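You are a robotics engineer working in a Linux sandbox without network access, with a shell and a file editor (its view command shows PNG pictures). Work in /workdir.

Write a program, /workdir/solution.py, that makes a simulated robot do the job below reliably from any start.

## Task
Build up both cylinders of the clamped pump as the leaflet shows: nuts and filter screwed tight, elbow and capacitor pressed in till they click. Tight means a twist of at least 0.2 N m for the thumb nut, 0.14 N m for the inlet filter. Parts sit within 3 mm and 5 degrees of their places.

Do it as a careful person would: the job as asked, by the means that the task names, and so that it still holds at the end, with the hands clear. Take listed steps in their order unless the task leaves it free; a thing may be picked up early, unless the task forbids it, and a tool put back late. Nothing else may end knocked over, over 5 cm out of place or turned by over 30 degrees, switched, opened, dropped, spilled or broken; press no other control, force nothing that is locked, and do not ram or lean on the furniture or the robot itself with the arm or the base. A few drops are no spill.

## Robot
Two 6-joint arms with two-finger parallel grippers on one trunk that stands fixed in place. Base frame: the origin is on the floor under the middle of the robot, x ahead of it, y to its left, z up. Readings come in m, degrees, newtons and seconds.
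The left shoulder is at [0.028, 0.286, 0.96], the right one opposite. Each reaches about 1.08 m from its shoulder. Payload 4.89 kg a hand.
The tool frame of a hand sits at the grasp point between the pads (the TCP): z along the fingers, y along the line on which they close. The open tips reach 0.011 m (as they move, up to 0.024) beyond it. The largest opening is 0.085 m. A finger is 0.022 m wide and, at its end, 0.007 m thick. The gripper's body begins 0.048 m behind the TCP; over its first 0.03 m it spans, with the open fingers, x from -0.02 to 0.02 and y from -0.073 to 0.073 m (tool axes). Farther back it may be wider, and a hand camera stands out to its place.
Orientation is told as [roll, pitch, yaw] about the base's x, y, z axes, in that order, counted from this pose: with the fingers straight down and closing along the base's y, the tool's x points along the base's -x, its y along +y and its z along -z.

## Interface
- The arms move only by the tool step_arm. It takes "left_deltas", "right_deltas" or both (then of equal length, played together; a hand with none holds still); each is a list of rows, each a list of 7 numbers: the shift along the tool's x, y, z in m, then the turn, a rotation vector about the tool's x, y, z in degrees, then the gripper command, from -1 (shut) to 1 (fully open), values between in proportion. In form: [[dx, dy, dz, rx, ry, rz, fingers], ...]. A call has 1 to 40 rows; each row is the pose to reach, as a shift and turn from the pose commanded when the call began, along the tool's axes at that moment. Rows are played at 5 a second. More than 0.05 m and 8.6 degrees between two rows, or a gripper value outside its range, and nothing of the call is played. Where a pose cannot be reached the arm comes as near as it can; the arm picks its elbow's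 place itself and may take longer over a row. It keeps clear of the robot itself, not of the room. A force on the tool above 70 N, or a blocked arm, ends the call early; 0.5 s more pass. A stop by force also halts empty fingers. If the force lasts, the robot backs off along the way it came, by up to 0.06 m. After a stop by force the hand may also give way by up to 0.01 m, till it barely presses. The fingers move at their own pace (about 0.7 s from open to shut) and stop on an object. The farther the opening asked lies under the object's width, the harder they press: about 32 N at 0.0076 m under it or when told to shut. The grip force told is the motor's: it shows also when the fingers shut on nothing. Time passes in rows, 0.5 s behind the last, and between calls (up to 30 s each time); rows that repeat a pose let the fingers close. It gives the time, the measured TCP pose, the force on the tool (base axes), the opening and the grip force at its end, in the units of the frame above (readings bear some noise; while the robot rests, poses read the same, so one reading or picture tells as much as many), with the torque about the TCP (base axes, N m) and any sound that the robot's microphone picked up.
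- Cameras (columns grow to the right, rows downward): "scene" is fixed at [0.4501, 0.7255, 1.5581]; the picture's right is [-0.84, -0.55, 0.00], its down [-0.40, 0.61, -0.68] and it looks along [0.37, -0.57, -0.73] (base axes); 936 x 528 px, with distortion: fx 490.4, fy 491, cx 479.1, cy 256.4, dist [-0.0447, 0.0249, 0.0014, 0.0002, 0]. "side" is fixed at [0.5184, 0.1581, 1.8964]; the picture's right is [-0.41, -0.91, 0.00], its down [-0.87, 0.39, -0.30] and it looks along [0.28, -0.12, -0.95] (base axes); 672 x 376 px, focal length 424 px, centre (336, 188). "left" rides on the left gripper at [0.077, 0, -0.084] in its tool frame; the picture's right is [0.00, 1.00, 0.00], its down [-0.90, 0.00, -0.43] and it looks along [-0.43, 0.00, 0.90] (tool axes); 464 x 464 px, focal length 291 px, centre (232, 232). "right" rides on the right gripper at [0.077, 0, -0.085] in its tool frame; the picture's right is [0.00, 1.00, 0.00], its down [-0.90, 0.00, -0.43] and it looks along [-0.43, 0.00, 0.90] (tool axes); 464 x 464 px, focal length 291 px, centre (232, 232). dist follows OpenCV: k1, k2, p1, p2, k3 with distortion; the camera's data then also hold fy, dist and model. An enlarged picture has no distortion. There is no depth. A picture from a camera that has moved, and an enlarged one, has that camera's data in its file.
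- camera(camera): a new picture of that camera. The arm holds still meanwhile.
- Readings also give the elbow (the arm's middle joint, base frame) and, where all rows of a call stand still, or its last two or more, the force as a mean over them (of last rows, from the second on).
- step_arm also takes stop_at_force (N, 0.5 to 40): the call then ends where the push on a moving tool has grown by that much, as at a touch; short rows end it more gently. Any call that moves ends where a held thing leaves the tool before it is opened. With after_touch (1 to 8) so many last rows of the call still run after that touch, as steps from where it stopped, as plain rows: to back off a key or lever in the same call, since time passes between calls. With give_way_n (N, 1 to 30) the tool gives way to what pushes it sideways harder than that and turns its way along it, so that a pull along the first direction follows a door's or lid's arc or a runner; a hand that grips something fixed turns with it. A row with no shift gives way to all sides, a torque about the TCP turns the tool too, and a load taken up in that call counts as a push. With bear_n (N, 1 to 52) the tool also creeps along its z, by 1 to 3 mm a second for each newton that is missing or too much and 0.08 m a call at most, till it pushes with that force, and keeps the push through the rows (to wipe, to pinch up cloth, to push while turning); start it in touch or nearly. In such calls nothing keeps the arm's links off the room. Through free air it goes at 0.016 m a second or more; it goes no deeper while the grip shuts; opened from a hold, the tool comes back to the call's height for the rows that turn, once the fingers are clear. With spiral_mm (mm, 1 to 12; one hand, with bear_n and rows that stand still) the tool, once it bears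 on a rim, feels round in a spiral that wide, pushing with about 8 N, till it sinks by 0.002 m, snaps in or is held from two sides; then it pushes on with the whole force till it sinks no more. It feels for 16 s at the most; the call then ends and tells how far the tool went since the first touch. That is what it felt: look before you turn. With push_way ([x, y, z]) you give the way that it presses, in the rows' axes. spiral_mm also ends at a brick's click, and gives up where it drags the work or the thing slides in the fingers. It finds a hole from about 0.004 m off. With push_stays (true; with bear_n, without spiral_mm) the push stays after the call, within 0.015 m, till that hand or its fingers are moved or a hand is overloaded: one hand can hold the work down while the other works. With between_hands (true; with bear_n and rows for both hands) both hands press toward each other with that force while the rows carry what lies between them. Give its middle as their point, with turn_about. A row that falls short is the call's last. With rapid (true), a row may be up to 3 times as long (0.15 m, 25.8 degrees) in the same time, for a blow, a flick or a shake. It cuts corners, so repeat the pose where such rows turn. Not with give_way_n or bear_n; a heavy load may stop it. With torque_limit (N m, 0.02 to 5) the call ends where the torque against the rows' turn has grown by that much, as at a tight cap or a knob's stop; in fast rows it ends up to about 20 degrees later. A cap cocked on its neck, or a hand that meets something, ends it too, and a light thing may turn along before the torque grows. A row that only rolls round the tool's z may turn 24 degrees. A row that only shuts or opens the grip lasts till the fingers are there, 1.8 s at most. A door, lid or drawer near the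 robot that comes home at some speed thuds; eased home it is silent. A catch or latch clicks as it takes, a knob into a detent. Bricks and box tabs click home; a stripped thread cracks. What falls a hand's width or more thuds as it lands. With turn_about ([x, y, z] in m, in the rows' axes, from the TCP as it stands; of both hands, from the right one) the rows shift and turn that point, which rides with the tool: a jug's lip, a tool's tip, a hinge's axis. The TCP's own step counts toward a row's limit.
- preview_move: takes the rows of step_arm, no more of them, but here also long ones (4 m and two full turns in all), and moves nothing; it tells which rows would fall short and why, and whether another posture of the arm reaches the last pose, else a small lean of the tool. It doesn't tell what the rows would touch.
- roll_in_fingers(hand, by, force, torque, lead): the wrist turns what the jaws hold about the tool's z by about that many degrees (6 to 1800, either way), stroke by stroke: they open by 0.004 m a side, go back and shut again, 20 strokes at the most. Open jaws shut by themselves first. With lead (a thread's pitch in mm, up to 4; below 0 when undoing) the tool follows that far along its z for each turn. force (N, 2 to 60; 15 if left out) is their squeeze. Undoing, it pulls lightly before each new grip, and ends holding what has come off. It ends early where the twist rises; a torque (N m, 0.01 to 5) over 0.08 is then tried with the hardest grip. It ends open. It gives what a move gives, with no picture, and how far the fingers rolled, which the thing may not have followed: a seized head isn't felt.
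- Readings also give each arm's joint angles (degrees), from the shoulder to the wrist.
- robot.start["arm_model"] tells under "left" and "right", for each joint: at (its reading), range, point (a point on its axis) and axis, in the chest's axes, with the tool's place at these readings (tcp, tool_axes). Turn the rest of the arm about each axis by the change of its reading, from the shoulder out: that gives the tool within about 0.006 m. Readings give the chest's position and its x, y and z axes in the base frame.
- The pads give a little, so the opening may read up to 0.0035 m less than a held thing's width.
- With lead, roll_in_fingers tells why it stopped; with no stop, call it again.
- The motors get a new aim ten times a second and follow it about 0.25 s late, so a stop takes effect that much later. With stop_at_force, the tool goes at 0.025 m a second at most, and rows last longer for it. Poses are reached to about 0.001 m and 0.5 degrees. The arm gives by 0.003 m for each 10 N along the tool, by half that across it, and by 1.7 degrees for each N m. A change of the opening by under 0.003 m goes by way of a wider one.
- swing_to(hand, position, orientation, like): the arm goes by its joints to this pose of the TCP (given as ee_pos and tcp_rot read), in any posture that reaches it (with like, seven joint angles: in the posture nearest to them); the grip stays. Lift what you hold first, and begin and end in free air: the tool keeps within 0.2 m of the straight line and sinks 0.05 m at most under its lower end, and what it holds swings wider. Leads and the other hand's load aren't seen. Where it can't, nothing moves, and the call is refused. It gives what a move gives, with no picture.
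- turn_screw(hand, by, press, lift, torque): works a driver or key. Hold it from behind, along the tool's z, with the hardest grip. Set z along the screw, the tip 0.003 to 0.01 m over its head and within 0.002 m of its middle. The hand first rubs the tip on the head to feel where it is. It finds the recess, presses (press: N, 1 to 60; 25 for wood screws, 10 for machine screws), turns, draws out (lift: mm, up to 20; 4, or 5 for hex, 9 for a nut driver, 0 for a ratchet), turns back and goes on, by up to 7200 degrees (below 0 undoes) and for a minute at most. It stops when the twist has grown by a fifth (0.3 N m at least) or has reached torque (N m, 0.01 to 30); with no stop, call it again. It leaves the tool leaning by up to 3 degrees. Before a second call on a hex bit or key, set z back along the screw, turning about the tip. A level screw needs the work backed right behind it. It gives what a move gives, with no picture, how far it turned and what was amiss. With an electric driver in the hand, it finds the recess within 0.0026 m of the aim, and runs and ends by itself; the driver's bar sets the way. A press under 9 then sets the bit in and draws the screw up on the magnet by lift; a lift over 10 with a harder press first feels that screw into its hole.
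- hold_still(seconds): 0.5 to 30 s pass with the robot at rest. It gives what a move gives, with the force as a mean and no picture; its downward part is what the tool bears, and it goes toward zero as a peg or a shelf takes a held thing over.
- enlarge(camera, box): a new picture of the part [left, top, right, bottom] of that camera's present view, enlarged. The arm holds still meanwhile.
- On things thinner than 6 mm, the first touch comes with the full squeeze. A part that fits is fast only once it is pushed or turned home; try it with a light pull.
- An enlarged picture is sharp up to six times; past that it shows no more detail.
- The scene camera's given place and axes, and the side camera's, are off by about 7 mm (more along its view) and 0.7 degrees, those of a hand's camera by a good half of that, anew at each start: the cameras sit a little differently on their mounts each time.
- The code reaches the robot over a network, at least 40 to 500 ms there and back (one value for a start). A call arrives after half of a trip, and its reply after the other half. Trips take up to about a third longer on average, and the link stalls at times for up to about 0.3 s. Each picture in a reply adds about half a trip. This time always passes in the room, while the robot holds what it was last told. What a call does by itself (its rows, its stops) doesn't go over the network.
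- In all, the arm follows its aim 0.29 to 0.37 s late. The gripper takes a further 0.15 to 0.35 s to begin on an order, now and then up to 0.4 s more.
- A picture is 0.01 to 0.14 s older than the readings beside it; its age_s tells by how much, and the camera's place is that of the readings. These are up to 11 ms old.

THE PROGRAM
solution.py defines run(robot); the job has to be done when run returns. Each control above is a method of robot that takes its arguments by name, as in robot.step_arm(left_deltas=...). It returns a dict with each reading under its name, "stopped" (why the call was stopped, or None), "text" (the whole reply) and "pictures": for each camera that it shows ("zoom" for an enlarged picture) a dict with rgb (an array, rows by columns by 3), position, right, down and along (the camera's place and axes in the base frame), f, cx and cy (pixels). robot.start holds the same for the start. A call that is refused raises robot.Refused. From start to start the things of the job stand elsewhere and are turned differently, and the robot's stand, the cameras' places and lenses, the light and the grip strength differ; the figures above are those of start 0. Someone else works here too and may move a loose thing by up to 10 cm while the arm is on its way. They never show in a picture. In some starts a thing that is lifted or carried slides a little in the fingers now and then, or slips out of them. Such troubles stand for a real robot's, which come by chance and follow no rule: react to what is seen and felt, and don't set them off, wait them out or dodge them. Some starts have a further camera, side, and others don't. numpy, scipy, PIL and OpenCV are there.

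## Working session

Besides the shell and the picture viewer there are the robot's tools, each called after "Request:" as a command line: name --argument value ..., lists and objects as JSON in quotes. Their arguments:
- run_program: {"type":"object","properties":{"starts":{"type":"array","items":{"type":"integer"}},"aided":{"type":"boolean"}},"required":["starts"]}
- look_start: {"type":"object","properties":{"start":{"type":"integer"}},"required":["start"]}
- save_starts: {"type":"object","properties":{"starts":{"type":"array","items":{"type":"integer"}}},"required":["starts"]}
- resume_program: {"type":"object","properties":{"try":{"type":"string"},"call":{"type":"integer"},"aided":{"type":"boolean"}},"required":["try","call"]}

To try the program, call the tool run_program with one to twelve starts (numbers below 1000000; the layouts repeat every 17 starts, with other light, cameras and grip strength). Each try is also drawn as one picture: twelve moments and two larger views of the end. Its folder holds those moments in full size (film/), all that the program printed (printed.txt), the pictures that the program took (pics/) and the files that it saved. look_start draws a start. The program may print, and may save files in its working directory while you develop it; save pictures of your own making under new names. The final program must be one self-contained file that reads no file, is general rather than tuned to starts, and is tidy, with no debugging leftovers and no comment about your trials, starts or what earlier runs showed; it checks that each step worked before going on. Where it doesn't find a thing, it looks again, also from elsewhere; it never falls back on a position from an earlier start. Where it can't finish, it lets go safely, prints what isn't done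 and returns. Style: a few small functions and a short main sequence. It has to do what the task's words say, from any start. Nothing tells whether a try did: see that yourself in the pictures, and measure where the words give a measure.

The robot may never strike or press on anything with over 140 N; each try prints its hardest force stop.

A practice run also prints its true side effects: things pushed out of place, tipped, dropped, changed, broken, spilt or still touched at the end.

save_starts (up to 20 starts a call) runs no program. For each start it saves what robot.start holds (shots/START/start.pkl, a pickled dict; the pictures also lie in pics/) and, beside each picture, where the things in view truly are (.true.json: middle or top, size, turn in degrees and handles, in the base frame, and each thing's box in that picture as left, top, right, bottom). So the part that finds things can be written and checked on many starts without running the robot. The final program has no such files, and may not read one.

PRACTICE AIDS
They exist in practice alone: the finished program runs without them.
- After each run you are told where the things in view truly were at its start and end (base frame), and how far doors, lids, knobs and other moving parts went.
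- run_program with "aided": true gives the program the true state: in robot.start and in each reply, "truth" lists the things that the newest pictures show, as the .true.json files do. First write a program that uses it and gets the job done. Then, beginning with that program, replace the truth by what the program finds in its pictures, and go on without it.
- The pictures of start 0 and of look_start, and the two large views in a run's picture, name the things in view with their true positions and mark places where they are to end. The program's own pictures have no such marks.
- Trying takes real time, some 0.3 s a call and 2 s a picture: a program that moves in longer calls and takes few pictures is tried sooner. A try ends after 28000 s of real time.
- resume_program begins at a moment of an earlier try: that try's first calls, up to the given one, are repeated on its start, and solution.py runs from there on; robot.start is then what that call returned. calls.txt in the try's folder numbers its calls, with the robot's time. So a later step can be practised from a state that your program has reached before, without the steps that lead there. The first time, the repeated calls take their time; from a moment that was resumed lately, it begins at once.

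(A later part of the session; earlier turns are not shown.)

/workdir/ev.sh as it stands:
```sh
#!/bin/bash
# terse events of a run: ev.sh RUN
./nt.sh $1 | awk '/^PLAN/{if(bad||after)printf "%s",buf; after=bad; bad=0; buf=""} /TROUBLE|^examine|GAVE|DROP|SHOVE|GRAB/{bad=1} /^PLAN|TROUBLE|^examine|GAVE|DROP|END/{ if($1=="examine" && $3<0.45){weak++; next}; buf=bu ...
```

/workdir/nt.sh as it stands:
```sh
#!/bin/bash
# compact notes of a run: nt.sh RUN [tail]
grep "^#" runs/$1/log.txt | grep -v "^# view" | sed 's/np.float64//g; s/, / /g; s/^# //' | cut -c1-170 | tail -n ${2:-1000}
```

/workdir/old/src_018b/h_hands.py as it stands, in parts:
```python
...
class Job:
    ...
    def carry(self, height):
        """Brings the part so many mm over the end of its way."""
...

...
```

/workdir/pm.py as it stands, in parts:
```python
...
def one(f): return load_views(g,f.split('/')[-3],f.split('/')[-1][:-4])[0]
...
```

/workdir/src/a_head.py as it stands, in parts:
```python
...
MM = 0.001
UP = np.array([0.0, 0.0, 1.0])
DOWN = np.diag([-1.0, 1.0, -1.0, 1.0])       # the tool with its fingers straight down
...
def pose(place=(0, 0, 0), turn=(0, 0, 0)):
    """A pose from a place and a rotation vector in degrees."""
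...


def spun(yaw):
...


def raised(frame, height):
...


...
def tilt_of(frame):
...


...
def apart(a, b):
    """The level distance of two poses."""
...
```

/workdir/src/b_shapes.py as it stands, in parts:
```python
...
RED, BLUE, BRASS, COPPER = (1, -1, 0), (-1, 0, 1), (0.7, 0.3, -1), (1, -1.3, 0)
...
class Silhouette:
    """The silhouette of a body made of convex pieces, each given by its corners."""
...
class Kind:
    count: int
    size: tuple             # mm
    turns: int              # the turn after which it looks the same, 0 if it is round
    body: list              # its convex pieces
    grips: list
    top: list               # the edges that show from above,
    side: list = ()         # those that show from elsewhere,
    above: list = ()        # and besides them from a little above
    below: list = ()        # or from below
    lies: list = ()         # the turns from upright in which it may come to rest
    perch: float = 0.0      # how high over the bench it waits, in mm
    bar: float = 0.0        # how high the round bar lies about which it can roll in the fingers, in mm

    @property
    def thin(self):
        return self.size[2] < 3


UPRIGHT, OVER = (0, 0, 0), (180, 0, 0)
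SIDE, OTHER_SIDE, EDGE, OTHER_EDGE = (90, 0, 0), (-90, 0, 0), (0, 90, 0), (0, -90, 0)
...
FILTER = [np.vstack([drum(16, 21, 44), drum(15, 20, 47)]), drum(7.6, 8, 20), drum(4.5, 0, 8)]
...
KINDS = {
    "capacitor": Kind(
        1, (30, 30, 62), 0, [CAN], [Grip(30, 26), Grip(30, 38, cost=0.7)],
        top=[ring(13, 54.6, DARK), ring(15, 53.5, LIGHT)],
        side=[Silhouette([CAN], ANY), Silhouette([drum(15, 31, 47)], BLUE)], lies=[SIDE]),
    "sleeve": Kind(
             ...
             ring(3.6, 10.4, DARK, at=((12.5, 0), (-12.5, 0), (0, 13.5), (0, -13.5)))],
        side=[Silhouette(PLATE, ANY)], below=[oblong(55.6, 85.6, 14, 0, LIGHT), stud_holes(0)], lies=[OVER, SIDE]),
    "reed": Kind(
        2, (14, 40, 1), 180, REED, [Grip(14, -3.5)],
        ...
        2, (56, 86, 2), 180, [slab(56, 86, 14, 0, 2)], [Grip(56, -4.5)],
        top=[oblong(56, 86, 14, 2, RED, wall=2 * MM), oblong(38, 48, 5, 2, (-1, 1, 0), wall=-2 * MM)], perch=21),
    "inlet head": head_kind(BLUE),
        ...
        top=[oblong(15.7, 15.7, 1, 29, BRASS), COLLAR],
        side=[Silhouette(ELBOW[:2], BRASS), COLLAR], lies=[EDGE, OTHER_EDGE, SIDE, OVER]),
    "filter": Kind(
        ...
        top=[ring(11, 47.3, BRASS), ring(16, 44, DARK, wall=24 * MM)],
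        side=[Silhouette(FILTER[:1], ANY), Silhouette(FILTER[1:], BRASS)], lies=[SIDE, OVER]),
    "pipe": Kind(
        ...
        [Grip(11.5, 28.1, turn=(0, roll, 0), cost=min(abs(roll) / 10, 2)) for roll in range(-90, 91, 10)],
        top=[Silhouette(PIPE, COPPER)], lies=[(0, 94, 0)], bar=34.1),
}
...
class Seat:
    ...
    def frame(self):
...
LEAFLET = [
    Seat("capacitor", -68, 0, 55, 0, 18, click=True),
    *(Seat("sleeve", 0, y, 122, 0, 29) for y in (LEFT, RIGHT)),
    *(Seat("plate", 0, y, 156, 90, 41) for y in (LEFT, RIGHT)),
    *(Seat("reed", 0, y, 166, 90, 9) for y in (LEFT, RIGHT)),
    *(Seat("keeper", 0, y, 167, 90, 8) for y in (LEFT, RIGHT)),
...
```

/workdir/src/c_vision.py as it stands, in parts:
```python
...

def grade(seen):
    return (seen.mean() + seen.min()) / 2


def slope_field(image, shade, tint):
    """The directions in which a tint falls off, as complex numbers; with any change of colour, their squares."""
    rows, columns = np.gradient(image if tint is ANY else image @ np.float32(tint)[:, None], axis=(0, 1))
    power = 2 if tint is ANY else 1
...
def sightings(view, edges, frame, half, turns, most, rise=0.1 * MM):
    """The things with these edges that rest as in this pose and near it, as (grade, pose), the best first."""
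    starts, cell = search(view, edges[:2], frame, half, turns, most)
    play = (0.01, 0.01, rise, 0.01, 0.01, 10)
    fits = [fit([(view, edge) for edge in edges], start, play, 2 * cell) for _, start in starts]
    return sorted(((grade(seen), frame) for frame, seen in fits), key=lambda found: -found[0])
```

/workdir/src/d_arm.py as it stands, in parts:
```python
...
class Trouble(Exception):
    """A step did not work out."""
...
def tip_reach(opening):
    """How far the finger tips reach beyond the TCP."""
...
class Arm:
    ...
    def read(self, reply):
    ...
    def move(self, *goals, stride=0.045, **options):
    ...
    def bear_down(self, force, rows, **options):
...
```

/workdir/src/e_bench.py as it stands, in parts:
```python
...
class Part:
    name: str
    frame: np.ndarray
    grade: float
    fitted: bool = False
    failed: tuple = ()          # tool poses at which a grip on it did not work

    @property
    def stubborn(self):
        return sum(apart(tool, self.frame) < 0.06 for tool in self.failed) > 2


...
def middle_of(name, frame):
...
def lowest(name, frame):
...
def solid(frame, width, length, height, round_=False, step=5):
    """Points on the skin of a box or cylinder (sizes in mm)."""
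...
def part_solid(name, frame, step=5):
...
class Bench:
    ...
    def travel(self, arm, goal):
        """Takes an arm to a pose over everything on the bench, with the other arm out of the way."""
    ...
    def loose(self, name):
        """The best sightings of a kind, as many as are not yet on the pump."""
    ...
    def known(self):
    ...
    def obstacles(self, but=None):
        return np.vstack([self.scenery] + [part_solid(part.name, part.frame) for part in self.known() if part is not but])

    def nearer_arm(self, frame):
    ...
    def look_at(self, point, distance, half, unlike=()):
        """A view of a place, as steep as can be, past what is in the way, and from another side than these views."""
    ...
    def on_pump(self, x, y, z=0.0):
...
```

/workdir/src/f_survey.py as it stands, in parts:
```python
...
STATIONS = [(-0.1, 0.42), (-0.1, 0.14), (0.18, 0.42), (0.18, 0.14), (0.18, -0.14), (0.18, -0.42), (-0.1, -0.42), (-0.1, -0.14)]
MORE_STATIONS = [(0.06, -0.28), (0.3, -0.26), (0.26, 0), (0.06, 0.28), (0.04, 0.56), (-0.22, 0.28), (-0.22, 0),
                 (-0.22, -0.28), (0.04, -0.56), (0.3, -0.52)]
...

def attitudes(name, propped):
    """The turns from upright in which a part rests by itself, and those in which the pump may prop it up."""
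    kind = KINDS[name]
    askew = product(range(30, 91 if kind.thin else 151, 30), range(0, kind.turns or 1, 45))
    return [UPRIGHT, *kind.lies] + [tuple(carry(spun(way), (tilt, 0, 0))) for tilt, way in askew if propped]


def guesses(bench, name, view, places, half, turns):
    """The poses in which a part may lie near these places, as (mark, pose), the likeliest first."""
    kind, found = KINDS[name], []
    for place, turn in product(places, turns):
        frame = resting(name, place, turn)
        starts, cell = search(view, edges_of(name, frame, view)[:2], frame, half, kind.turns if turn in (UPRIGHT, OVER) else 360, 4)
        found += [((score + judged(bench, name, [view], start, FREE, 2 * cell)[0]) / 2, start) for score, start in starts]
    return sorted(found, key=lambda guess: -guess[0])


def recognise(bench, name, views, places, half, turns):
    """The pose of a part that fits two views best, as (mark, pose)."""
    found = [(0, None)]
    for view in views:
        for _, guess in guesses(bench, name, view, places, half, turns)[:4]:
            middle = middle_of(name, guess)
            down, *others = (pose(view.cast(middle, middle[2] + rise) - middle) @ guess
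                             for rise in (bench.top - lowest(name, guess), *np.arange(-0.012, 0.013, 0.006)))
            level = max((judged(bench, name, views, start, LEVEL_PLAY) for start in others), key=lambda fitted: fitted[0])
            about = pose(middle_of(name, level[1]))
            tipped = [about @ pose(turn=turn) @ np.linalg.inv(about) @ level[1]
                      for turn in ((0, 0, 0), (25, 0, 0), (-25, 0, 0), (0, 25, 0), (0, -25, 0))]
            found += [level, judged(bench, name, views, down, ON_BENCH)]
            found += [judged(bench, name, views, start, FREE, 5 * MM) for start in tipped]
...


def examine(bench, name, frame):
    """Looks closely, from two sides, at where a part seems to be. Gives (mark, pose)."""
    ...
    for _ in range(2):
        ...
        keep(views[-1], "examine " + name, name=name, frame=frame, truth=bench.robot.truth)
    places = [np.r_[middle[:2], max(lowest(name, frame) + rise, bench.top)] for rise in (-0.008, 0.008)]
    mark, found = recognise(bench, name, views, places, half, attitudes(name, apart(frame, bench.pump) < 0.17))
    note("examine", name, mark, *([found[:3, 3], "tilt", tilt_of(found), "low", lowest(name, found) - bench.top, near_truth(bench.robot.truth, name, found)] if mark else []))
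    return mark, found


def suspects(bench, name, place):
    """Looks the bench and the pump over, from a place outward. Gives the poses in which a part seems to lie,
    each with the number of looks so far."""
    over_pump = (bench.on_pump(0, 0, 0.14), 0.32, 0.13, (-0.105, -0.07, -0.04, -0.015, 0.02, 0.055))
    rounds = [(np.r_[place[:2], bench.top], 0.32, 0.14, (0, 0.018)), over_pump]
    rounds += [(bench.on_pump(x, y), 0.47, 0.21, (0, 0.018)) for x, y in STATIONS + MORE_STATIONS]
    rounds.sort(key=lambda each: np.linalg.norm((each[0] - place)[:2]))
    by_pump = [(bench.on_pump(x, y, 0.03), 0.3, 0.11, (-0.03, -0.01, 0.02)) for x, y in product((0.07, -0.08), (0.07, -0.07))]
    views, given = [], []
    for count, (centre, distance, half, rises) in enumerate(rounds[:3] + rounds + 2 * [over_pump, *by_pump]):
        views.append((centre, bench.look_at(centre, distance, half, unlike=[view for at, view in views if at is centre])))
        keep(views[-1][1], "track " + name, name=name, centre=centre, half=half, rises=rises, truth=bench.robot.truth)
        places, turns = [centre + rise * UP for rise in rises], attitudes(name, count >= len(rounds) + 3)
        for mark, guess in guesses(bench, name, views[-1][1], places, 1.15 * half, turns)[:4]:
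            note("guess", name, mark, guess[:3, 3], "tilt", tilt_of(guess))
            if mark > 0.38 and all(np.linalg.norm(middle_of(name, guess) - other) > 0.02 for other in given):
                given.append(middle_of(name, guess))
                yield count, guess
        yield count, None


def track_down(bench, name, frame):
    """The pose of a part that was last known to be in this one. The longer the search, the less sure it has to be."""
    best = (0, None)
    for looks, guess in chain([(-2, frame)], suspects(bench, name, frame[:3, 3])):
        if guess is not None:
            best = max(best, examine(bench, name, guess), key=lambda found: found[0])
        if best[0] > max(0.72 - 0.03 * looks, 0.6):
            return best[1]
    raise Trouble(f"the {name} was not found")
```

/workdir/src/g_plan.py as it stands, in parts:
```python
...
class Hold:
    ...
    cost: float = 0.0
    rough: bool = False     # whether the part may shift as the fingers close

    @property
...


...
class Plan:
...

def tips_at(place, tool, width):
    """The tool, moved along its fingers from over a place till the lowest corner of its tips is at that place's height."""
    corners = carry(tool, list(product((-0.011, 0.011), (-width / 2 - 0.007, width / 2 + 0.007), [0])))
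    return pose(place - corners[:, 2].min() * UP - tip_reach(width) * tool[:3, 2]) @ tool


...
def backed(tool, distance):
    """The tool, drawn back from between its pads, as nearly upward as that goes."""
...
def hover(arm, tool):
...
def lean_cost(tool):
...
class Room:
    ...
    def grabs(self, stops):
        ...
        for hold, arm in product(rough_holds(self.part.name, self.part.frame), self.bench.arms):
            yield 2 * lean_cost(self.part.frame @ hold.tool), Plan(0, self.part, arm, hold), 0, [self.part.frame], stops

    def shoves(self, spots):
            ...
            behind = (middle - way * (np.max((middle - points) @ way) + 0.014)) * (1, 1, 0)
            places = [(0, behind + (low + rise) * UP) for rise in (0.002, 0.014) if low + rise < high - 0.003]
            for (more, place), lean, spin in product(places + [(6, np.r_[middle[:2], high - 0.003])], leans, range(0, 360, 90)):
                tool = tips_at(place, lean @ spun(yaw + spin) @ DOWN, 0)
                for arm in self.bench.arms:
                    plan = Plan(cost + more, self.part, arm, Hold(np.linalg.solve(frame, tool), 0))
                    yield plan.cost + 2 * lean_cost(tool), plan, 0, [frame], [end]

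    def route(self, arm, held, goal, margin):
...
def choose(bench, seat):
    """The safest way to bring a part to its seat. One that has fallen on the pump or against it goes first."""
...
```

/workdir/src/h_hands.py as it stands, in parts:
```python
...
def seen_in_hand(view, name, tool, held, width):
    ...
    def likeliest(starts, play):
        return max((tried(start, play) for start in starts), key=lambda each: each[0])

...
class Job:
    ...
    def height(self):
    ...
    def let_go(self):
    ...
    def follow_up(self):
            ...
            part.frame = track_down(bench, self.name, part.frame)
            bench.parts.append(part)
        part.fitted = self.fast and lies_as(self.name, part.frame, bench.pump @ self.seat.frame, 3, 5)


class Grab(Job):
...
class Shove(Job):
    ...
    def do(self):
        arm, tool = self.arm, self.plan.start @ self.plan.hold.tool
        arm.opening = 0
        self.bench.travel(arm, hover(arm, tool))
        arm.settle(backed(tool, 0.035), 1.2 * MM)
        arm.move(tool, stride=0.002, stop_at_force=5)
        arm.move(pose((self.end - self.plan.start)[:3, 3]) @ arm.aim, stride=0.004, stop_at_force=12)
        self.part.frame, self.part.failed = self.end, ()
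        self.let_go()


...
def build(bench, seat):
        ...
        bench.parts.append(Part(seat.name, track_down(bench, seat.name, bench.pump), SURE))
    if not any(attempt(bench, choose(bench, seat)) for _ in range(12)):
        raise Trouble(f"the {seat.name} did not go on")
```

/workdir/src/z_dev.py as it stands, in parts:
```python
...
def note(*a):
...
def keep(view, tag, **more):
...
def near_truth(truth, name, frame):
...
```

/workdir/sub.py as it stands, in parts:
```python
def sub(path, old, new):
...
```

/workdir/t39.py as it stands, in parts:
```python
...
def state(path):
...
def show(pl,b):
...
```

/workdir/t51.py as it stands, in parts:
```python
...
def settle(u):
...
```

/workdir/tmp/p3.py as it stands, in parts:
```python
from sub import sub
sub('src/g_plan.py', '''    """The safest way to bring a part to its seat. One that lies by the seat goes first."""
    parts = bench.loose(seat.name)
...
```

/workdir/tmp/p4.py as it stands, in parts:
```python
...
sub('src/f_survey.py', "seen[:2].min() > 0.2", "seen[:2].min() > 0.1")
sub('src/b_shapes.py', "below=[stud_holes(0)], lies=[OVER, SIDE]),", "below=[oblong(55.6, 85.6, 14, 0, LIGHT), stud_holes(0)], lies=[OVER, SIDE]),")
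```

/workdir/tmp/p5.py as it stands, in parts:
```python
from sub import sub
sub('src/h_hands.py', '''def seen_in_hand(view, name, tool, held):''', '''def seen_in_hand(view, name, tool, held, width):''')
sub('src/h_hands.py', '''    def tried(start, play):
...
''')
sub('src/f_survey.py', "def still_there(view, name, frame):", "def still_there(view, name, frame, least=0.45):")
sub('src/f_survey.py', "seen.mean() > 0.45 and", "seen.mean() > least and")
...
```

```bash
cd /workdir && ./ev.sh 031_start51 | cut -c1-160 | sed -n 6,22p; echo; ./ev.sh 031_start52 | cut -c1-160 | awk '!s[substr($0,1,40)]++' | head -40; n=$(grep -n "^# TROUBLE the hand met" runs/031_start51/log.txt | head -1 | cut -d: -f1); sed -n "$((n-14)),$((n+1))p" runs/031_start51/log.txt | cut -c1-260
```

```text
PLAN sleeve right 7.8 seat lean 27 68 [0.601 0.137 0.745] tilt 90 0 660.7
TROUBLE the hand met something on its way to the sleeve
PLAN sleeve right 7.9 seat lean 27 68 [0.601 0.137 0.745] tilt 90 0 692.6
PLAN reed left 0.3 seat lean 0 0 [0.875 0.313 0.741] tilt 0 0 886.1
DROP reed 0.018 [5.0 82.0 226.0]
TROUBLE the fingers have no hold on the reed
(1 weak) examine reed 0.575 [0.855 0.020 0.727] tilt 90.000 low -0.0 TRUE [-56 29 160] t180
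examine reed 1.049 [0.8 0.049 0.885] tilt 0.0 low 0.165 TRUE [0 0 1] t180
PLAN reed left 0.5 seat lean 7 8 [0.8 0.05 0.885] tilt 0 0 1003.5
TROUBLE the hand met something on its way to the reed
PLAN reed left 1.0 seat lean 8 8 [0.8 0.05 0.885] tilt 0 0 1030.4
TROUBLE the hand met something on its way to the reed
PLAN reed left 3.0 seat lean 22 23 [0.801 0.05 0.885] tilt 0 0 1046.0
TROUBLE the hand met something on its way to the reed
PLAN reed left 4.4 GRAB lean 15 15 [0.801 0.05 0.885] tilt 0 0 1063.2
TROUBLE the hand met something on its way to the reed
PLAN reed left 4.4 GRAB lean 0 0 [0.801 0.05 0.885] tilt 0 0 1081.7

PLAN capacitor left 0.4 seat lean 8 8 [0.569 0.297 0.72] tilt 0 0 123.5
DROP capacitor 0.083 [-155.0 -1.0 93.0]
TROUBLE the fingers have no hold on the capacitor
(1 weak) examine capacitor 0.808 [0.584 0.287 0.734] tilt 89.999 low 0.0 
PLAN capacitor left 13.4 seat lean 41 60 [0.584 0.288 0.735] tilt 90 0 187.3
TROUBLE the hand met something on its way to the capacitor
PLAN capacitor left 14.3 seat lean 54 38 [0.585 0.287 0.735] tilt 90 0 224.5
PLAN plate left 0.4 seat lean 0 0 [0.647 0.641 0.72] tilt 0 0 370.8
DROP lay plate (90 0 0)
PLAN plate left 5.6 STOP lean 45 45 [0.677 0.089 0.72] tilt 0 90 414.9
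DROP lay plate (180 0 0)
PLAN plate right 5.7 STOP lean 45 45 [0.717 0.014 0.763] tilt 90 180 70.5
PLAN reed left 0.4 seat lean 0 0 [0.853 0.602 0.741] tilt 0 0 609.4
DROP reed 0.057 [31.0 133.0 205.0]
examine reed 0.914 [0.770 0.433 0.720] tilt 0.0 low 0.000 TRUE [0 0 0] t0
PLAN reed left 0.5 seat lean 0 0 [0.839 0.009 0.741] tilt 0 0 650.9
PLAN reed left 18.0 SHOVE lean 22 22 [0.77 0.434 0.721] tilt 0 0 713.7
(1 weak) examine reed 1.005 [0.770 0.433 0.719] tilt 0.0 low 0.0 TRUE [0 0 1] t0
PLAN reed left 18.1 SHOVE lean 22 22 [0.77 0.434 0.72] tilt 0 0 762.3
(1 weak) examine reed 1.024 [0.770 0.434 0.719] tilt 0.0 low 0.0 TRUE [0 0 1] t0
(1 weak) examine reed 0.962 [0.770 0.434 0.720] tilt 0.0 low 0.000 TRUE [-1 0 0] t0
(1 weak) examine reed 1.020 [0.770 0.433 0.719] tilt 0.0 low 0.0 TRUE [0 0 1] t0
(1 weak) examine reed 1.024 [0.770 0.433 0.719] tilt 0.0 low 0.0 TRUE [-1 0 1] t0
(1 weak) examine reed 1.050 [0.770 0.434 0.720] tilt 0.0 low 0.000 TRUE [0 0 0] t0
(1 weak) examine reed 1.028 [0.770 0.433 0.719] tilt 0.0 low 0.0 TRUE [0 0 1] t0
(1 weak) examine reed 1.051 [0.770 0.434 0.720] tilt 0.0 low 0.000 TRUE [0 0 0] t0
(1 weak) examine reed 0.984 [0.770 0.433 0.719] tilt 0.0 low 0.0 TRUE [-1 0 1] t0
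(1 weak) examine reed 1.042 [0.770 0.433 0.720] tilt 0.0 low 0.000 TRUE [0 0 0] t0
(1 weak) examine reed 0.915 [0.770 0.434 0.719] tilt 0.0 low 0.0 TRUE [-1 0 1] t0
(1 weak) examine reed 1.046 [0.770 0.433 0.720] tilt 0.0 low 0.001 TRUE [0 0 0] t0
GAVE UP the reed did not go on
PLAN keeper left 0.3 seat lean 0 0 [0.853 0.555 0.741] tilt 0 0 1495.4
DROP keeper 0.067 [37.0 128.0 206.0]
(1 weak) examine keeper 0.503 [0.656 0.424 0.734] tilt 90.0 low -0.0 TRUE [83 148 -11] t180
(3 weak) examine keeper 0.543 [0.664 0.186 0.780] tilt 90.0 low 0.045 TRUE [177 -127 -36] t0
examine keeper 0.79 [0.739 0.569 0.719] tilt 0.0 low -0.0 TRUE [0 0 0] t180
PLAN keeper left 0.3 seat lean 0 0 [0.739 0.569 0.72] tilt 0 0 1710.1
PLAN keeper left 0.3 seat lean 0 0 [0.839 0.057 0.741] tilt 0 0 1752.4
DROP keeper 0.006 [9.0 -82.0 233.0]
(1 weak) examine keeper 0.478 [0.655 0.175 0.726] tilt 90.000 low -0.0 TRUE [91 42 162] t0
    clock: 681.1 | ee_pos: [0.6234, 0.1188, 1.0198] | tcp_rot: [-12.0, 22.3, -59.9] | wrist_force: [-0.5, -0.5, 0.4] | torque: [-0.01, -0.02, 0.0] | finger_gap: 0.0577 | grasp_force: 0.0 | joint angles: [27.2, 47.6, 0.0, 40.1, 73.6, 68.8, 82.1] | right joints 
[248] step_arm {'right_deltas': '5 rows, last [-0.0656, 0.0356, 0.1562, 1.7072, 0.9229, 5.9669, 0.3647]'}
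    clock: 682.9 | ee_pos: [0.6261, 0.119, 0.846] | tcp_rot: [-16.3, 21.9, -66.4] | wrist_force: [0.1, 0.2, -0.4] | torque: [-0.02, -0.02, 0.01] | finger_gap: 0.0577 | grasp_force: 0.0 | joint angles: [26.9, 53.8, 0.0, 54.3, 91.8, 68.1, 87.0] | right joints al
[249] enlarge {'camera': 'right', 'box': [193.46419760721676, 196.1163942821131, 301.23240484259884, 303.8846015174952]}
# find sleeve (np.float32(0.36), [11.1, 4.0, 0.0], np.float64(0.0)) (np.float32(0.2), [42.7, 26.1, -0.0], np.float64(0.0))
# still [0.9399999976158142] [-0.2, -0.0, 0.0, -0.2, 0.1, -0.0]
# view 85 spot sleeve
[250] step_arm {'right_deltas': '4 rows, last [-0.0141, 0.0139, 0.0344, -0.0368, -0.2981, -0.0339, 0.3647]'}
    clock: 685.1 | ee_pos: [0.6287, 0.1209, 0.8068] | tcp_rot: [-15.9, 21.6, -66.2] | wrist_force: [-0.4, -0.8, -0.1] | torque: [-0.04, 0.02, -0.02] | finger_gap: 0.0577 | grasp_force: 0.0 | joint angles: [27.0, 56.3, 0.0, 55.5, 96.0, 68.4, 87.2] | right joint
[251] enlarge {'camera': 'right', 'box': [163.16709114962643, 192.21355061883392, 293.2029926513253, 322.24945212053285]}
# view 86 near sleeve
# near [0.800000011920929]
[252] step_arm {'right_deltas': '17 rows, last [-0.0177, 0.0, 0.0473, -0.0, -0.0, -0.0, 0.3647]', 'stop_at_force': 5}
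    clock: 689.1 | ee_pos: [0.6195, 0.1182, 0.7728] | tcp_rot: [-15.7, 21.5, -66.2] | wrist_force: [0.0, -1.1, 0.8] | torque: [0.01, -0.02, -0.02] | finger_gap: 0.0577 | grasp_force: 0.0 | joint angles: [27.2, 57.1, 0.0, 59.3, 100.8, 68.4, 87.4] | right joints
# TROUBLE the hand met something on its way to the sleeve
[253] camera {'camera': 'scene'}
```

```bash
cd /workdir && n=$(grep -n "^# TROUBLE the hand met something on its way to the reed" runs/031_start51/log.txt | head -1 | cut -d: -f1); sed -n "$((n-10)),$((n))p" runs/031_start51/log.txt | cut -c1-520; echo; n=$(grep -n "^# PLAN reed left 18.0 SHOVE" runs/031_start52/log.txt | head -1 | cut -d: -f1); sed -n "$((n)),$((n+22))p" runs/031_start52/log.txt | cut -c1-170,330-520; grep -n "^# view" runs/031_start51/log.txt | grep -E "near reed|examine reed" | head; grep "^# view" runs/031_start52/log.txt | grep -E "examine (reed|gasket|keeper)" | awk '{printf "%s %s, ", $3,$5}'
```

```text
[379] enlarge {'camera': 'left', 'box': [169.54101954764616, 132.27040415258062, 276.4632777002064, 239.19266230514086]}
# find reed (np.float64(1.0), [0.4, 0.4, -0.0], np.float64(-0.1)) (np.float64(0.27), [9.5, -8.9, -0.0], np.float64(0.5))
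# view 118 spot reed
[380] step_arm {'left_deltas': '8 rows, last [0.0095, 0.0001, 0.0749, 0.0611, 0.0499, 0.0842, -0.4824]'}
    clock: 1025.3 | ee_pos: [0.7976, 0.05, 0.9207] | tcp_rot: [0.1, -7.6, 4.8] | wrist_force: [0.0, -0.2, -0.4] | torque: [0.0, 0.01, -0.02] | finger_gap: 0.0221 | grasp_force: 0.0 | joint angles: [18.2, 46.7, 0.0, 58.4, 112.1, 93.1, 22.8] | left joints allow a turn about the tool's z of: [190.0, -150.0]
[381] enlarge {'camera': 'left', 'box': [141.14802306015469, 177.04217712483478, 298.88018982387695, 334.77434388855704]}
# view 119 near reed
# near [1.0, 1.0]
[382] step_arm {'left_deltas': '5 rows, last [0.0014, -0.0002, 0.0136, 0.0, 0.0, 0.0, -0.4824]', 'stop_at_force': 5}
    clock: 1026.9 | ee_pos: [0.798, 0.0498, 0.9206] | tcp_rot: [0.2, -7.6, 4.7] | wrist_force: [0.0, 0.0, -0.4] | torque: [0.02, 0.01, 0.01] | finger_gap: 0.0221 | grasp_force: 0.0 | joint angles: [18.2, 46.8, 0.0, 58.3, 112.0, 93.1, 22.8] | left joints allow a turn about the tool's z of: [190.0, -150.0] | stopped in row 3 (left hand): the force on the tool changed by as much as was asked; the commanded pose now lies on the row's line, as far along as the tool got
# TROUBLE the hand met something on its way to the reed

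# PLAN reed left 18.0 SHOVE lean 22 22 [0.77, 0.434, 0.721] tilt 0 0 713.7
[340] step_arm {'left_deltas': '17 rows, last [-0.0359, 0.0808, 0.1653, 20.1601, -11.1387, 59.2548, -1.0]'}
    clock: 719.5 | ee_pos: [0.7757, 0.4467, 0.8336] | tcp_rot: [-11.4, -18.9, -58.1] | wrist_force: [-0.1, -0.1, -0.4] | torque: [-0.01, 0.02, 0.0] | finger_gap: 0.0003 |
[341] step_arm {'left_deltas': '6 rows, last [0.0176, 0.0102, 0.0507, 0.0087, -0.0158, -0.0017, -1.0]'}
    clock: 721.5 | ee_pos: [0.7757, 0.4466, 0.7796] | tcp_rot: [-11.3, -18.9, -58.1] | wrist_force: [0.0, 0.5, -0.6] | torque: [0.02, -0.02, -0.01] | finger_gap: 0.0003 |
[342] step_arm {'left_deltas': '18 rows, last [0.0106, -0.0, 0.0329, -0.0, 0.0, -0.0, -1.0]', 'stop_at_force': 5}
    clock: 726.2 | ee_pos: [0.7707, 0.443, 0.7482] | tcp_rot: [-11.4, -18.9, -58.0] | wrist_force: [-0.5, 1.1, 0.8] | torque: [0.02, 0.01, 0.05] | finger_gap: 0.0003 | gr18 (left hand): the force on the tool changed by as much as was asked; the commanded pose now lies on the row's line, as far along as the tool got
[343] step_arm {'left_deltas': '21 rows, last [0.0756, -0.0025, -0.026, -0.0, 0.0, 0.0, -1.0]', 'stop_at_force': 12}
    clock: 731.2 | ee_pos: [0.7307, 0.5115, 0.7484] | tcp_rot: [-11.3, -18.9, -58.1] | wrist_force: [-0.4, -0.3, -0.3] | torque: [0.01, 0.02, -0.01] | finger_gap: 0.0003 
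[344] step_arm {'left_deltas': '5 rows, last [-0.0112, 0.0, -0.0331, -0.0, 0.0, 0.0, -1.0]'}
    clock: 733.0 | ee_pos: [0.7368, 0.5152, 0.7827] | tcp_rot: [-11.3, -18.9, -58.1] | wrist_force: [1.7, -1.0, 0.3] | torque: [0.02, -0.02, -0.01] | finger_gap: 0.0003 |
[345] step_arm {'left_deltas': '2 rows, last [-0.0178, -0.0102, -0.051, 0.0, -0.0, 0.0, -1.0]'}
    clock: 734.1 | ee_pos: [0.7366, 0.5165, 0.8377] | tcp_rot: [-11.3, -18.9, -58.0] | wrist_force: [-0.7, 0.3, 0.1] | torque: [-0.01, -0.05, -0.01] | finger_gap: 0.0003 
[346] enlarge {'camera': 'left', 'box': [193.42465735821625, 115.75874535797473, 300.72401748059474, 223.0581054803532]}
# view 91 done reed
# done TRUE [40, -69, 0] t0
# still [0.0, 0.0] [0.0, -0.0, 0.0, -0.0, -0.0, 0.0]
[347] step_arm {'left_deltas': '21 rows, last [-0.0432, 0.0364, -0.0341, -14.8976, 19.2911, -67.9874, -1.0]'}
    clock: 739.5 | ee_pos: [0.7898, 0.5112, 0.8763] | tcp_rot: [-0.1, 10.2, 7.0] | wrist_force: [0.5, -0.3, 0.3] | torque: [0.01, 0.01, 0.0] | finger_gap: 0.0003 | grasp_
[348] enlarge {'camera': 'left', 'box': [182.09282493328948, 104.01201534864478, 281.50402231356406, 203.42321272891937]}
# view 92 done reed
# still [0.0, 0.0] [0.0, -0.0, 0.0, 0.0, -0.0, -0.0]
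[349] step_arm {'left_deltas': '8 rows, last [0.0036, -0.0001, -0.0197, -0.0501, -0.0309, -0.0329, -1.0]'}
818:# view 105 near reed
864:# view 110 examine reed
870:# view 111 examine reed
882:# view 113 examine reed
886:# view 114 examine reed
901:# view 116 examine reed
905:# view 117 examine reed
916:# view 119 near reed
943:# view 123 near reed
972:# view 127 near reed
84 reed, 85 reed, 93 reed, 94 reed, 96 reed, 97 reed, 100 reed, 101 reed, 103 reed, 104 reed, 107 reed, 108 reed, 110 reed, 111 reed, 114 reed, 115 reed, 117 reed, 118 reed, 121 reed, 122 reed, 124 reed, 125 reed, 128 reed, 129 reed, 131 reed, 132 reed, 135 reed, 136 reed, 138 reed, 139 reed, 142 reed, 143 reed, 145 reed, 146 reed, 149 reed, 150 reed, 152 reed, 153 reed, 156 reed, 157 reed, 159 reed, 160 reed, 163 reed, 164 reed, 166 reed, 167 reed, 170 reed, 171 reed, 173 reed, 174 reed, 181 keeper, 182 keeper, 184 keeper, 185 keeper, 187 keeper, 188 keeper, 189 keeper, 190 keeper, 191 keeper, 192 keeper, 193 keeper, 194 keeper, 196 keeper, 197 keeper, 209 keeper, 210 keeper, 212 keeper, 213 keeper, 214 keeper, 215 keeper, 217 keeper, 218 keeper, 232 keeper, 233 keeper, 242 keeper, 243 keeper, 249 keeper, 250 keeper, 260 keeper, 261 keeper, 281 gasket, 282 gasket, 286 gasket, 287 gasket, 299 gasket, 300 gasket, 303 gasket, 304 gasket, 306 gasket, 307 gasket, 310 gasket, 311 gasket, 313 gasket, 314 gasket, 317 gasket, 318 gasket, 320 gasket, 321 gasket, 324 gasket, 325 gasket, 327 gasket, 328 gasket, 331 gasket, 332 gasket, 334 gasket, 335 gasket, 338 gasket, 339 gasket, 341 gasket, 342 gasket, 345 gasket, 346 gasket, 348 gasket, 349 gasket, 352 gasket, 353 gasket, 355 gasket, 356 gasket, 359 gasket, 360 gasket, 362 gasket, 363 gasket, 366 gasket, 367 gasket, 369 gasket, 370 gasket, 373 gasket, 374 gasket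, 376 gasket, 377 gasket, 
```

```bash
cd /workdir && python vs.py 4 0.75 031_start51:116x,117x,119x,123x 031_start52:84x,85x,93x,94x,260x,261x,299x,300x; grep -E "^# (PLAN|TROUBLE|GAVE)" runs/031_start52/log.txt | cut -c1-110 | awk '/keeper|gasket/' | awk '!s[substr($0,1,50)]++' | head -30
```

```text
# PLAN keeper left 0.3 seat lean 0 0 [0.853, 0.555, 0.741] tilt 0 0 1495.4
# TROUBLE the fingers have no hold on the keeper
# PLAN keeper left 0.3 seat lean 0 0 [0.739, 0.569, 0.72] tilt 0 0 1710.1
# PLAN keeper left 0.3 seat lean 0 0 [0.839, 0.057, 0.741] tilt 0 0 1752.4
# PLAN keeper left 0.2 seat lean 0 0 [0.747, 0.222, 0.887] tilt 0 0 1886.3
# TROUBLE the hand met something on its way to the keeper
# PLAN keeper left 0.6 seat lean 15 15 [0.747, 0.221, 0.887] tilt 0 0 1922.6
# PLAN keeper left 2.2 seat lean 15 15 [0.747, 0.221, 0.887] tilt 0 0 1932.7
# PLAN keeper left 0.6 GRAB lean 0 0 [0.747, 0.225, 0.887] tilt 0 0 1952.3
# PLAN keeper left 1.2 GRAB lean 15 15 [0.746, 0.225, 0.887] tilt 0 0 1996.7
# PLAN keeper left 0.5 seat lean 0 0 [0.574, 0.685, 0.732] tilt 0 0 2047.5
# PLAN keeper left 0.7 seat lean 8 8 [0.568, 0.694, 0.731] tilt 0 0 2076.5
# PLAN keeper left 0.7 seat lean 7 8 [0.568, 0.694, 0.731] tilt 0 0 2093.6
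# PLAN keeper left 0.1 GRAB lean 0 0 [0.562, 0.704, 0.731] tilt 0 0 2117.0
# PLAN keeper left 0.2 GRAB lean 0 0 [0.562, 0.704, 0.731] tilt 0 0 2133.8
# PLAN keeper left 0.9 seat lean 0 0 [0.648, 0.875, 0.72] tilt 0 0 2167.5
# PLAN gasket left 0.4 seat lean 0 0 [0.849, 0.674, 0.741] tilt 0 0 2214.9
# TROUBLE the fingers have no hold on the gasket
# PLAN gasket left 0.4 seat lean 5 8 [0.815, 0.6, 0.738] tilt 12 0 2292.7
# PLAN gasket left 0.5 seat lean 8 8 [0.837, -0.063, 0.741] tilt 0 0 2338.2
# PLAN gasket right 20.0 SHOVE lean 22 22 [0.756, 0.163, 0.732] tilt 3 3 503.5
# PLAN gasket right 19.8 SHOVE lean 22 22 [0.755, 0.163, 0.731] tilt 3 3 2470.2
# PLAN gasket right 19.9 SHOVE lean 22 22 [0.755, 0.163, 0.731] tilt 3 3 2544.4
# PLAN gasket right 19.5 SHOVE lean 22 22 [0.754, 0.162, 0.733] tilt 0 0 2616.4
# PLAN gasket right 19.8 SHOVE lean 22 22 [0.754, 0.162, 0.731] tilt 0 0 2693.7
# PLAN gasket left 19.5 SHOVE lean 22 22 [0.753, 0.16, 0.732] tilt 0 0 2408.0
# PLAN gasket left 19.3 SHOVE lean 22 22 [0.752, 0.158, 0.731] tilt 2 2 2826.9
# PLAN gasket left 19.1 SHOVE lean 22 22 [0.751, 0.156, 0.732] tilt 0 0 2936.7
# PLAN gasket left 18.9 SHOVE lean 22 22 [0.75, 0.154, 0.732] tilt 0 0 2998.8
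# GAVE UP the gasket did not go on
```

View /workdir/tmp/v.png

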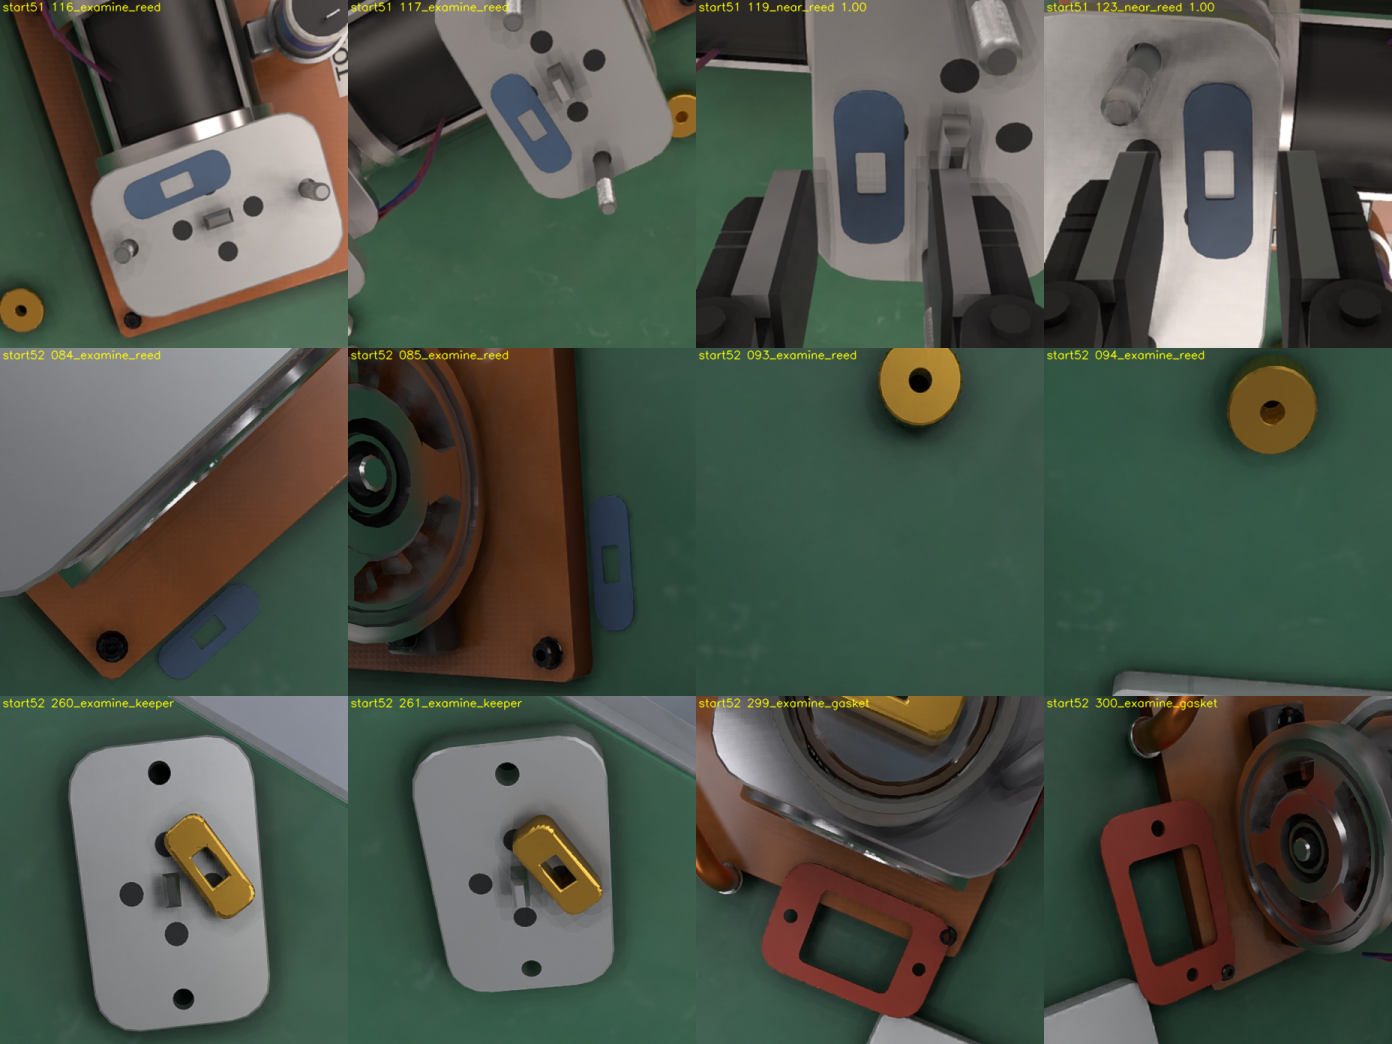

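```bash
cd /workdir && cp -r src old/src_031 && cat > ed1.py <<'EOF'
from sub import sub
# shapes: least mark of a true sighting
sub('src/b_shapes.py','''    bar: float = 0.0        # how high the round bar lies about which it can roll in the fingers, in mm
''','''    bar: float = 0.0        # how high the round bar lies about which it can roll in the fingers, in mm
    gaudy: bool = False     # whether nothing else has its colours
''')
sub('src/b_shapes.py',"wall=-2 * MM)], perch=21),","wall=-2 * MM)], perch=21, gaudy=True),")
sub('src/b_shapes.py',"lies=[OVER, SIDE]),\n    \"elbow\"","lies=[OVER, SIDE], gaudy=True),\n    \"elbow\"")
sub('src/b_shapes.py',"lies=[EDGE, OTHER_EDGE, SIDE, OVER]),","lies=[EDGE, OTHER_EDGE, SIDE, OVER], gaudy=True),")
sub('src/b_shapes.py',"Silhouette(FILTER[1:], BRASS)], lies=[SIDE, OVER]),","Silhouette(FILTER[1:], BRASS)], lies=[SIDE, OVER], gaudy=True),")
sub('src/b_shapes.py',"bar=34.1),","bar=34.1, gaudy=True),")
# bench
sub('src/e_bench.py','''    failed: tuple = ()          # tool poses at which a grip on it did not work

    @property
    def stubborn(self):
        return sum(apart(tool, self.frame) < 0.06 for tool in self.failed) > 2
''','''    failed: tuple = ()          # the tool poses that did not get it from where it lies

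    @property
    def stubborn(self):
        return len(self.failed) > 2
''')
sub('src/e_bench.py','''        return np.vstack([self.scenery] + [part_solid(part.name, part.frame) for part in self.known() if part is not but])
''','''        others = [part for part in self.known() if part is not but]
        posts = [solid(part.frame, 5, 10, 25) for part in others if part.name == "plate"]
        return np.vstack([self.scenery, *posts, *(part_solid(part.name, part.frame) for part in others)])
''')
# search
s=open('src/f_survey.py').read()
i=s.index('def attitudes('); j=s.index('def guesses(')
s=s[:i]+'''def at_rest(name):
    return [UPRIGHT, *KINDS[name].lies]


def propped_up(name):
    """The turns from upright in which a part may lean on something."""
    kind = KINDS[name]
    askew = product(range(30, 91 if kind.thin else 151, 30), range(0, kind.turns or 1, 45))
    return [tuple(carry(spun(way), (tilt, 0, 0))) for tilt, way in askew]


'''+s[j:]
i=s.index('    places = [np.r_[middle[:2], max(lowest')
s=s[:i]+'''    places = [np.r_[middle[:2], max(lowest(name, frame) + rise, bench.top)] for rise in (-0.008, 0.008)]
    best = recognise(bench, name, views, places, half, at_rest(name))
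    if best[0] < 0.72:
        best = max(best, recognise(bench, name, views, [np.mean(places, axis=0)], half, propped_up(name)), key=mark_of)
    mark, found = best
    note("examine", name, mark, *([found[:3, 3], "tilt", tilt_of(found), "low", lowest(name, found) - bench.top, near_truth(bench.robot.truth, name, found)] if mark else []))
    return best


def suspects(bench, name, place):
    """Looks the bench and the pump over, from a place outward. Gives after each look the likeliest pose
    that is left for a part, or None. Faint ones have to wait."""
    over_pump = (bench.on_pump(0, 0, 0.14), 0.32, 0.13, (-0.105, -0.07, -0.04, -0.015, 0.02, 0.055))
    rounds = [(np.r_[place[:2], bench.top], 0.32, 0.14, (0, 0.018)), over_pump]
    rounds += [(bench.on_pump(x, y), 0.47, 0.21, (0, 0.018)) for x, y in STATIONS + MORE_STATIONS]
    rounds.sort(key=lambda each: np.linalg.norm((each[0] - place)[:2]))
    by_pump = [(bench.on_pump(x, y, 0.03), 0.3, 0.11, (-0.03, -0.01, 0.02)) for x, y in product((0.07, -0.08), (0.07, -0.07))]
    views, pool, given = [], [], []
    for count, (centre, distance, half, rises) in enumerate(rounds[:3] + rounds + 2 * [over_pump, *by_pump]):
        views.append((centre, bench.look_at(centre, distance, half, unlike=[view for at, view in views if at is centre])))
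        keep(views[-1][1], "track " + name, name=name, centre=centre, half=half, rises=rises, truth=bench.robot.truth)
        turns = propped_up(name) if len(rounds) + 3 <= count < len(rounds) + 8 else at_rest(name)
        pool += guesses(bench, name, views[-1][1], [centre + rise * UP for rise in rises], 1.15 * half, turns)[:4]
        left = (each for each in pool if all(np.linalg.norm(middle_of(name, each[1]) - other) > 0.02 for other in given))
        mark, guess = max(left, key=mark_of, default=(0, None))
        note("guess", name, mark, *([guess[:3, 3], "tilt", tilt_of(guess)] if mark else []))
        if mark > 0.66 - 0.008 * count:
            given.append(middle_of(name, guess))
            yield guess
        else:
            yield None


def track_down(bench, name, frame):
    """The pose of a part that was last known to be in this one. The longer the search, the less sure it has to be."""
    best = (0, None)
    for looks, guess in enumerate(chain([frame], suspects(bench, name, frame[:3, 3]))):
        if guess is not None:
            best = max(best, examine(bench, name, guess), key=mark_of)
        if best[0] > max(0.77 - 0.03 * looks, 0.48 if KINDS[name].gaudy else 0.59):
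            return best[1]
    raise Trouble(f"the {name} was not found")

'''
s=s.replace('key=lambda guess: -guess[0])','key=mark_of, reverse=True)').replace('key=lambda fitted: fitted[0])','key=mark_of)')
open('src/f_survey.py','w').write(s)
sub('src/c_vision.py','''def grade(seen):
    return (seen.mean() + seen.min()) / 2
''','''def grade(seen):
    return (seen.mean() + seen.min()) / 2


def mark_of(sighting):
    return sighting[0]
''')
sub('src/c_vision.py','key=lambda found: -found[0])','key=mark_of, reverse=True)')
sub('src/h_hands.py','key=lambda each: each[0])','key=mark_of)')
# shoves
sub('src/g_plan.py','''    rough: bool = False     # whether the part may shift as the fingers close
''','''    rough: bool = False     # whether the part may shift as the fingers close, or under them as they drag it
''')
sub('src/g_plan.py','''def tips_at(place, tool, width):
    """The tool, moved along its fingers from over a place till the lowest corner of its tips is at that place's height."""
    corners = carry(tool, list(product((-0.011, 0.011), (-width / 2 - 0.007, width / 2 + 0.007), [0])))
    return pose(place - corners[:, 2].min() * UP - tip_reach(width) * tool[:3, 2]) @ tool
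''','''def lowest_tip(tool, width):
    """The middle of the lowest corners of the finger tips, from the middle between them."""
    corners = carry(tool, list(product((-0.011, 0.011), (-width / 2 - 0.007, width / 2 + 0.007), [0])))
    return corners[corners[:, 2] < corners[:, 2].min() + 0.001].mean(axis=0)


def tips_at(place, tool, width):
    """The tool, moved till its tips are over a place and their lowest corner is at that place's height."""
    return pose(place - lowest_tip(tool, width)[2] * UP - tip_reach(width) * tool[:3, 2]) @ tool
''')
sub('src/g_plan.py','''            yield 2 * lean_cost(self.part.frame @ hold.tool), Plan(0, self.part, arm, hold), 0, [self.part.frame], stops
''','''            plan = Plan(3 * len(self.part.failed), self.part, arm, hold)
            yield plan.cost + 2 * lean_cost(self.part.frame @ hold.tool), plan, 0, [self.part.frame], stops
''')
sub('src/g_plan.py','''            places = [(0, behind + (low + rise) * UP) for rise in (0.002, 0.014) if low + rise < high - 0.003]
            for (more, place), lean, spin in product(places + [(6, np.r_[middle[:2], high - 0.003])], leans, range(0, 360, 90)):
                tool = tips_at(place, lean @ spun(yaw + spin) @ DOWN, 0)
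                for arm in self.bench.arms:
                    plan = Plan(cost + more, self.part, arm, Hold(np.linalg.solve(frame, tool), 0))
                    yield plan.cost + 2 * lean_cost(tool), plan, 0, [frame], [end]
''','''            for lean, spin in product(leans, range(0, 360, 90)):
                tool = lean @ spun(yaw + spin) @ DOWN
                places = [(False, behind + (low + rise) * UP) for rise in (0.002, 0.014) if low + rise < high - 0.003]
                places.append((True, np.r_[(middle - lowest_tip(tool, 0))[:2], high - 0.003]))
                for (on_top, place), arm in product(places, self.bench.arms):
                    hold = Hold(np.linalg.solve(frame, tips_at(place, tool, 0)), 0, rough=on_top)
                    plan = Plan(cost + 6 * on_top, self.part, arm, hold)
                    yield plan.cost + 2 * lean_cost(tool), plan, 0, [frame], [end]
''')
sub('src/h_hands.py','''        arm.opening = 0
        self.bench.travel(arm, hover(arm, tool))
        arm.settle(backed(tool, 0.035), 1.2 * MM)
        arm.move(tool, stride=0.002, stop_at_force=5)
        arm.move(pose((self.end - self.plan.start)[:3, 3]) @ arm.aim, stride=0.004, stop_at_force=12)
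        self.part.frame, self.part.failed = self.end, ()
        self.let_go()
''','''        way = pose((self.end - self.plan.start)[:3, 3])
        arm.opening = 0
        self.part.failed += (tool,)
        self.bench.travel(arm, hover(arm, tool))
        arm.settle(backed(tool, 0.035), 1.2 * MM)
        if self.plan.hold.rough:
            arm.move(raised(tool, -0.012), stride=0.002, stop_at_force=5)
            arm.bear_down(8, 4)
            arm.move(way @ arm.aim, stride=0.004, bear_n=8, push_way=(-arm.aim[2, :3]).tolist(), stop_at_force=25)
        else:
            arm.move(tool, stride=0.002, stop_at_force=5)
            arm.move(way @ arm.aim, stride=0.004, stop_at_force=12)
        self.part.frame = self.end
        self.let_go()
''')
sub('src/h_hands.py','''            bench.parts.append(part)
        part.fitted''','''            bench.parts.append(part)
        if apart(part.frame, self.plan.start) > 0.015:
            part.failed = ()
        part.fitted''')
sub('src/h_hands.py','for _ in range(12))','for _ in range(15))')
EOF
PYTHONPATH=. python ed1.py && cat > t52.py <<'EOF'
from t39 import *
for run,st,d in (('031_start51',55,5),('031_start52',56,6),('031_start52',60,10),('031_start54',None,None)):
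    if st is None: print(glob.glob(f'runs/{run}/state_5*')); st=int(glob.glob(f'runs/{run}/state_5*')[0].split('state_')[1][:2]); d=st-50
    b,_=state(glob.glob(f'runs/{run}/state_{st}_*')[0])
    for p in b.parts: p.failed=()
    print(run,LEAFLET[d].name,[(carry(np.linalg.inv(b.pump),p.frame[:3,3])*1e3).round() for p in b.loose(LEAFLET[d].name)])
    t=time.time()
    try:
        pl=choose(b,LEAFLET[d]); print(show(pl,b),pl.hold.rough,time.time()-t)
    except Trouble as e: print(e,time.time()-t)
EOF
OMP_NUM_THREADS=1 python t52.py
```

```text
031_start51 reed [array([  98., -286.,   21.]), array([ 10.,  50., 165.])]
seat left c7.3 lean 7->7 w14 from [ 10.  50. 165.] to [  0.  66. 166.] tilt 0->0 tip [ 10.  50. 163.] False 1.169466495513916
031_start52 reed [array([ 30., 134.,   1.])]
SHOVE left c21.4 lean 43->43 w0 from [ 30. 134.   1.] to [-10. 203.   1.] tilt 0->0 tip [ 24. 126.   7.] True 4.357892751693726
031_start52 gasket [array([  10., -147.,   11.])]
SHOVE right c19.1 lean 21->21 w0 from [  10. -147.   11.] to [ -30. -216.   11.] tilt 0->0 tip [   9. -135.   15.] True 2.682178258895874
['runs/031_start54/state_58_384.pkl']
031_start54 keeper [array([241.,  33.,  11.])]
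no keeper can be got at 11.429002046585083
```

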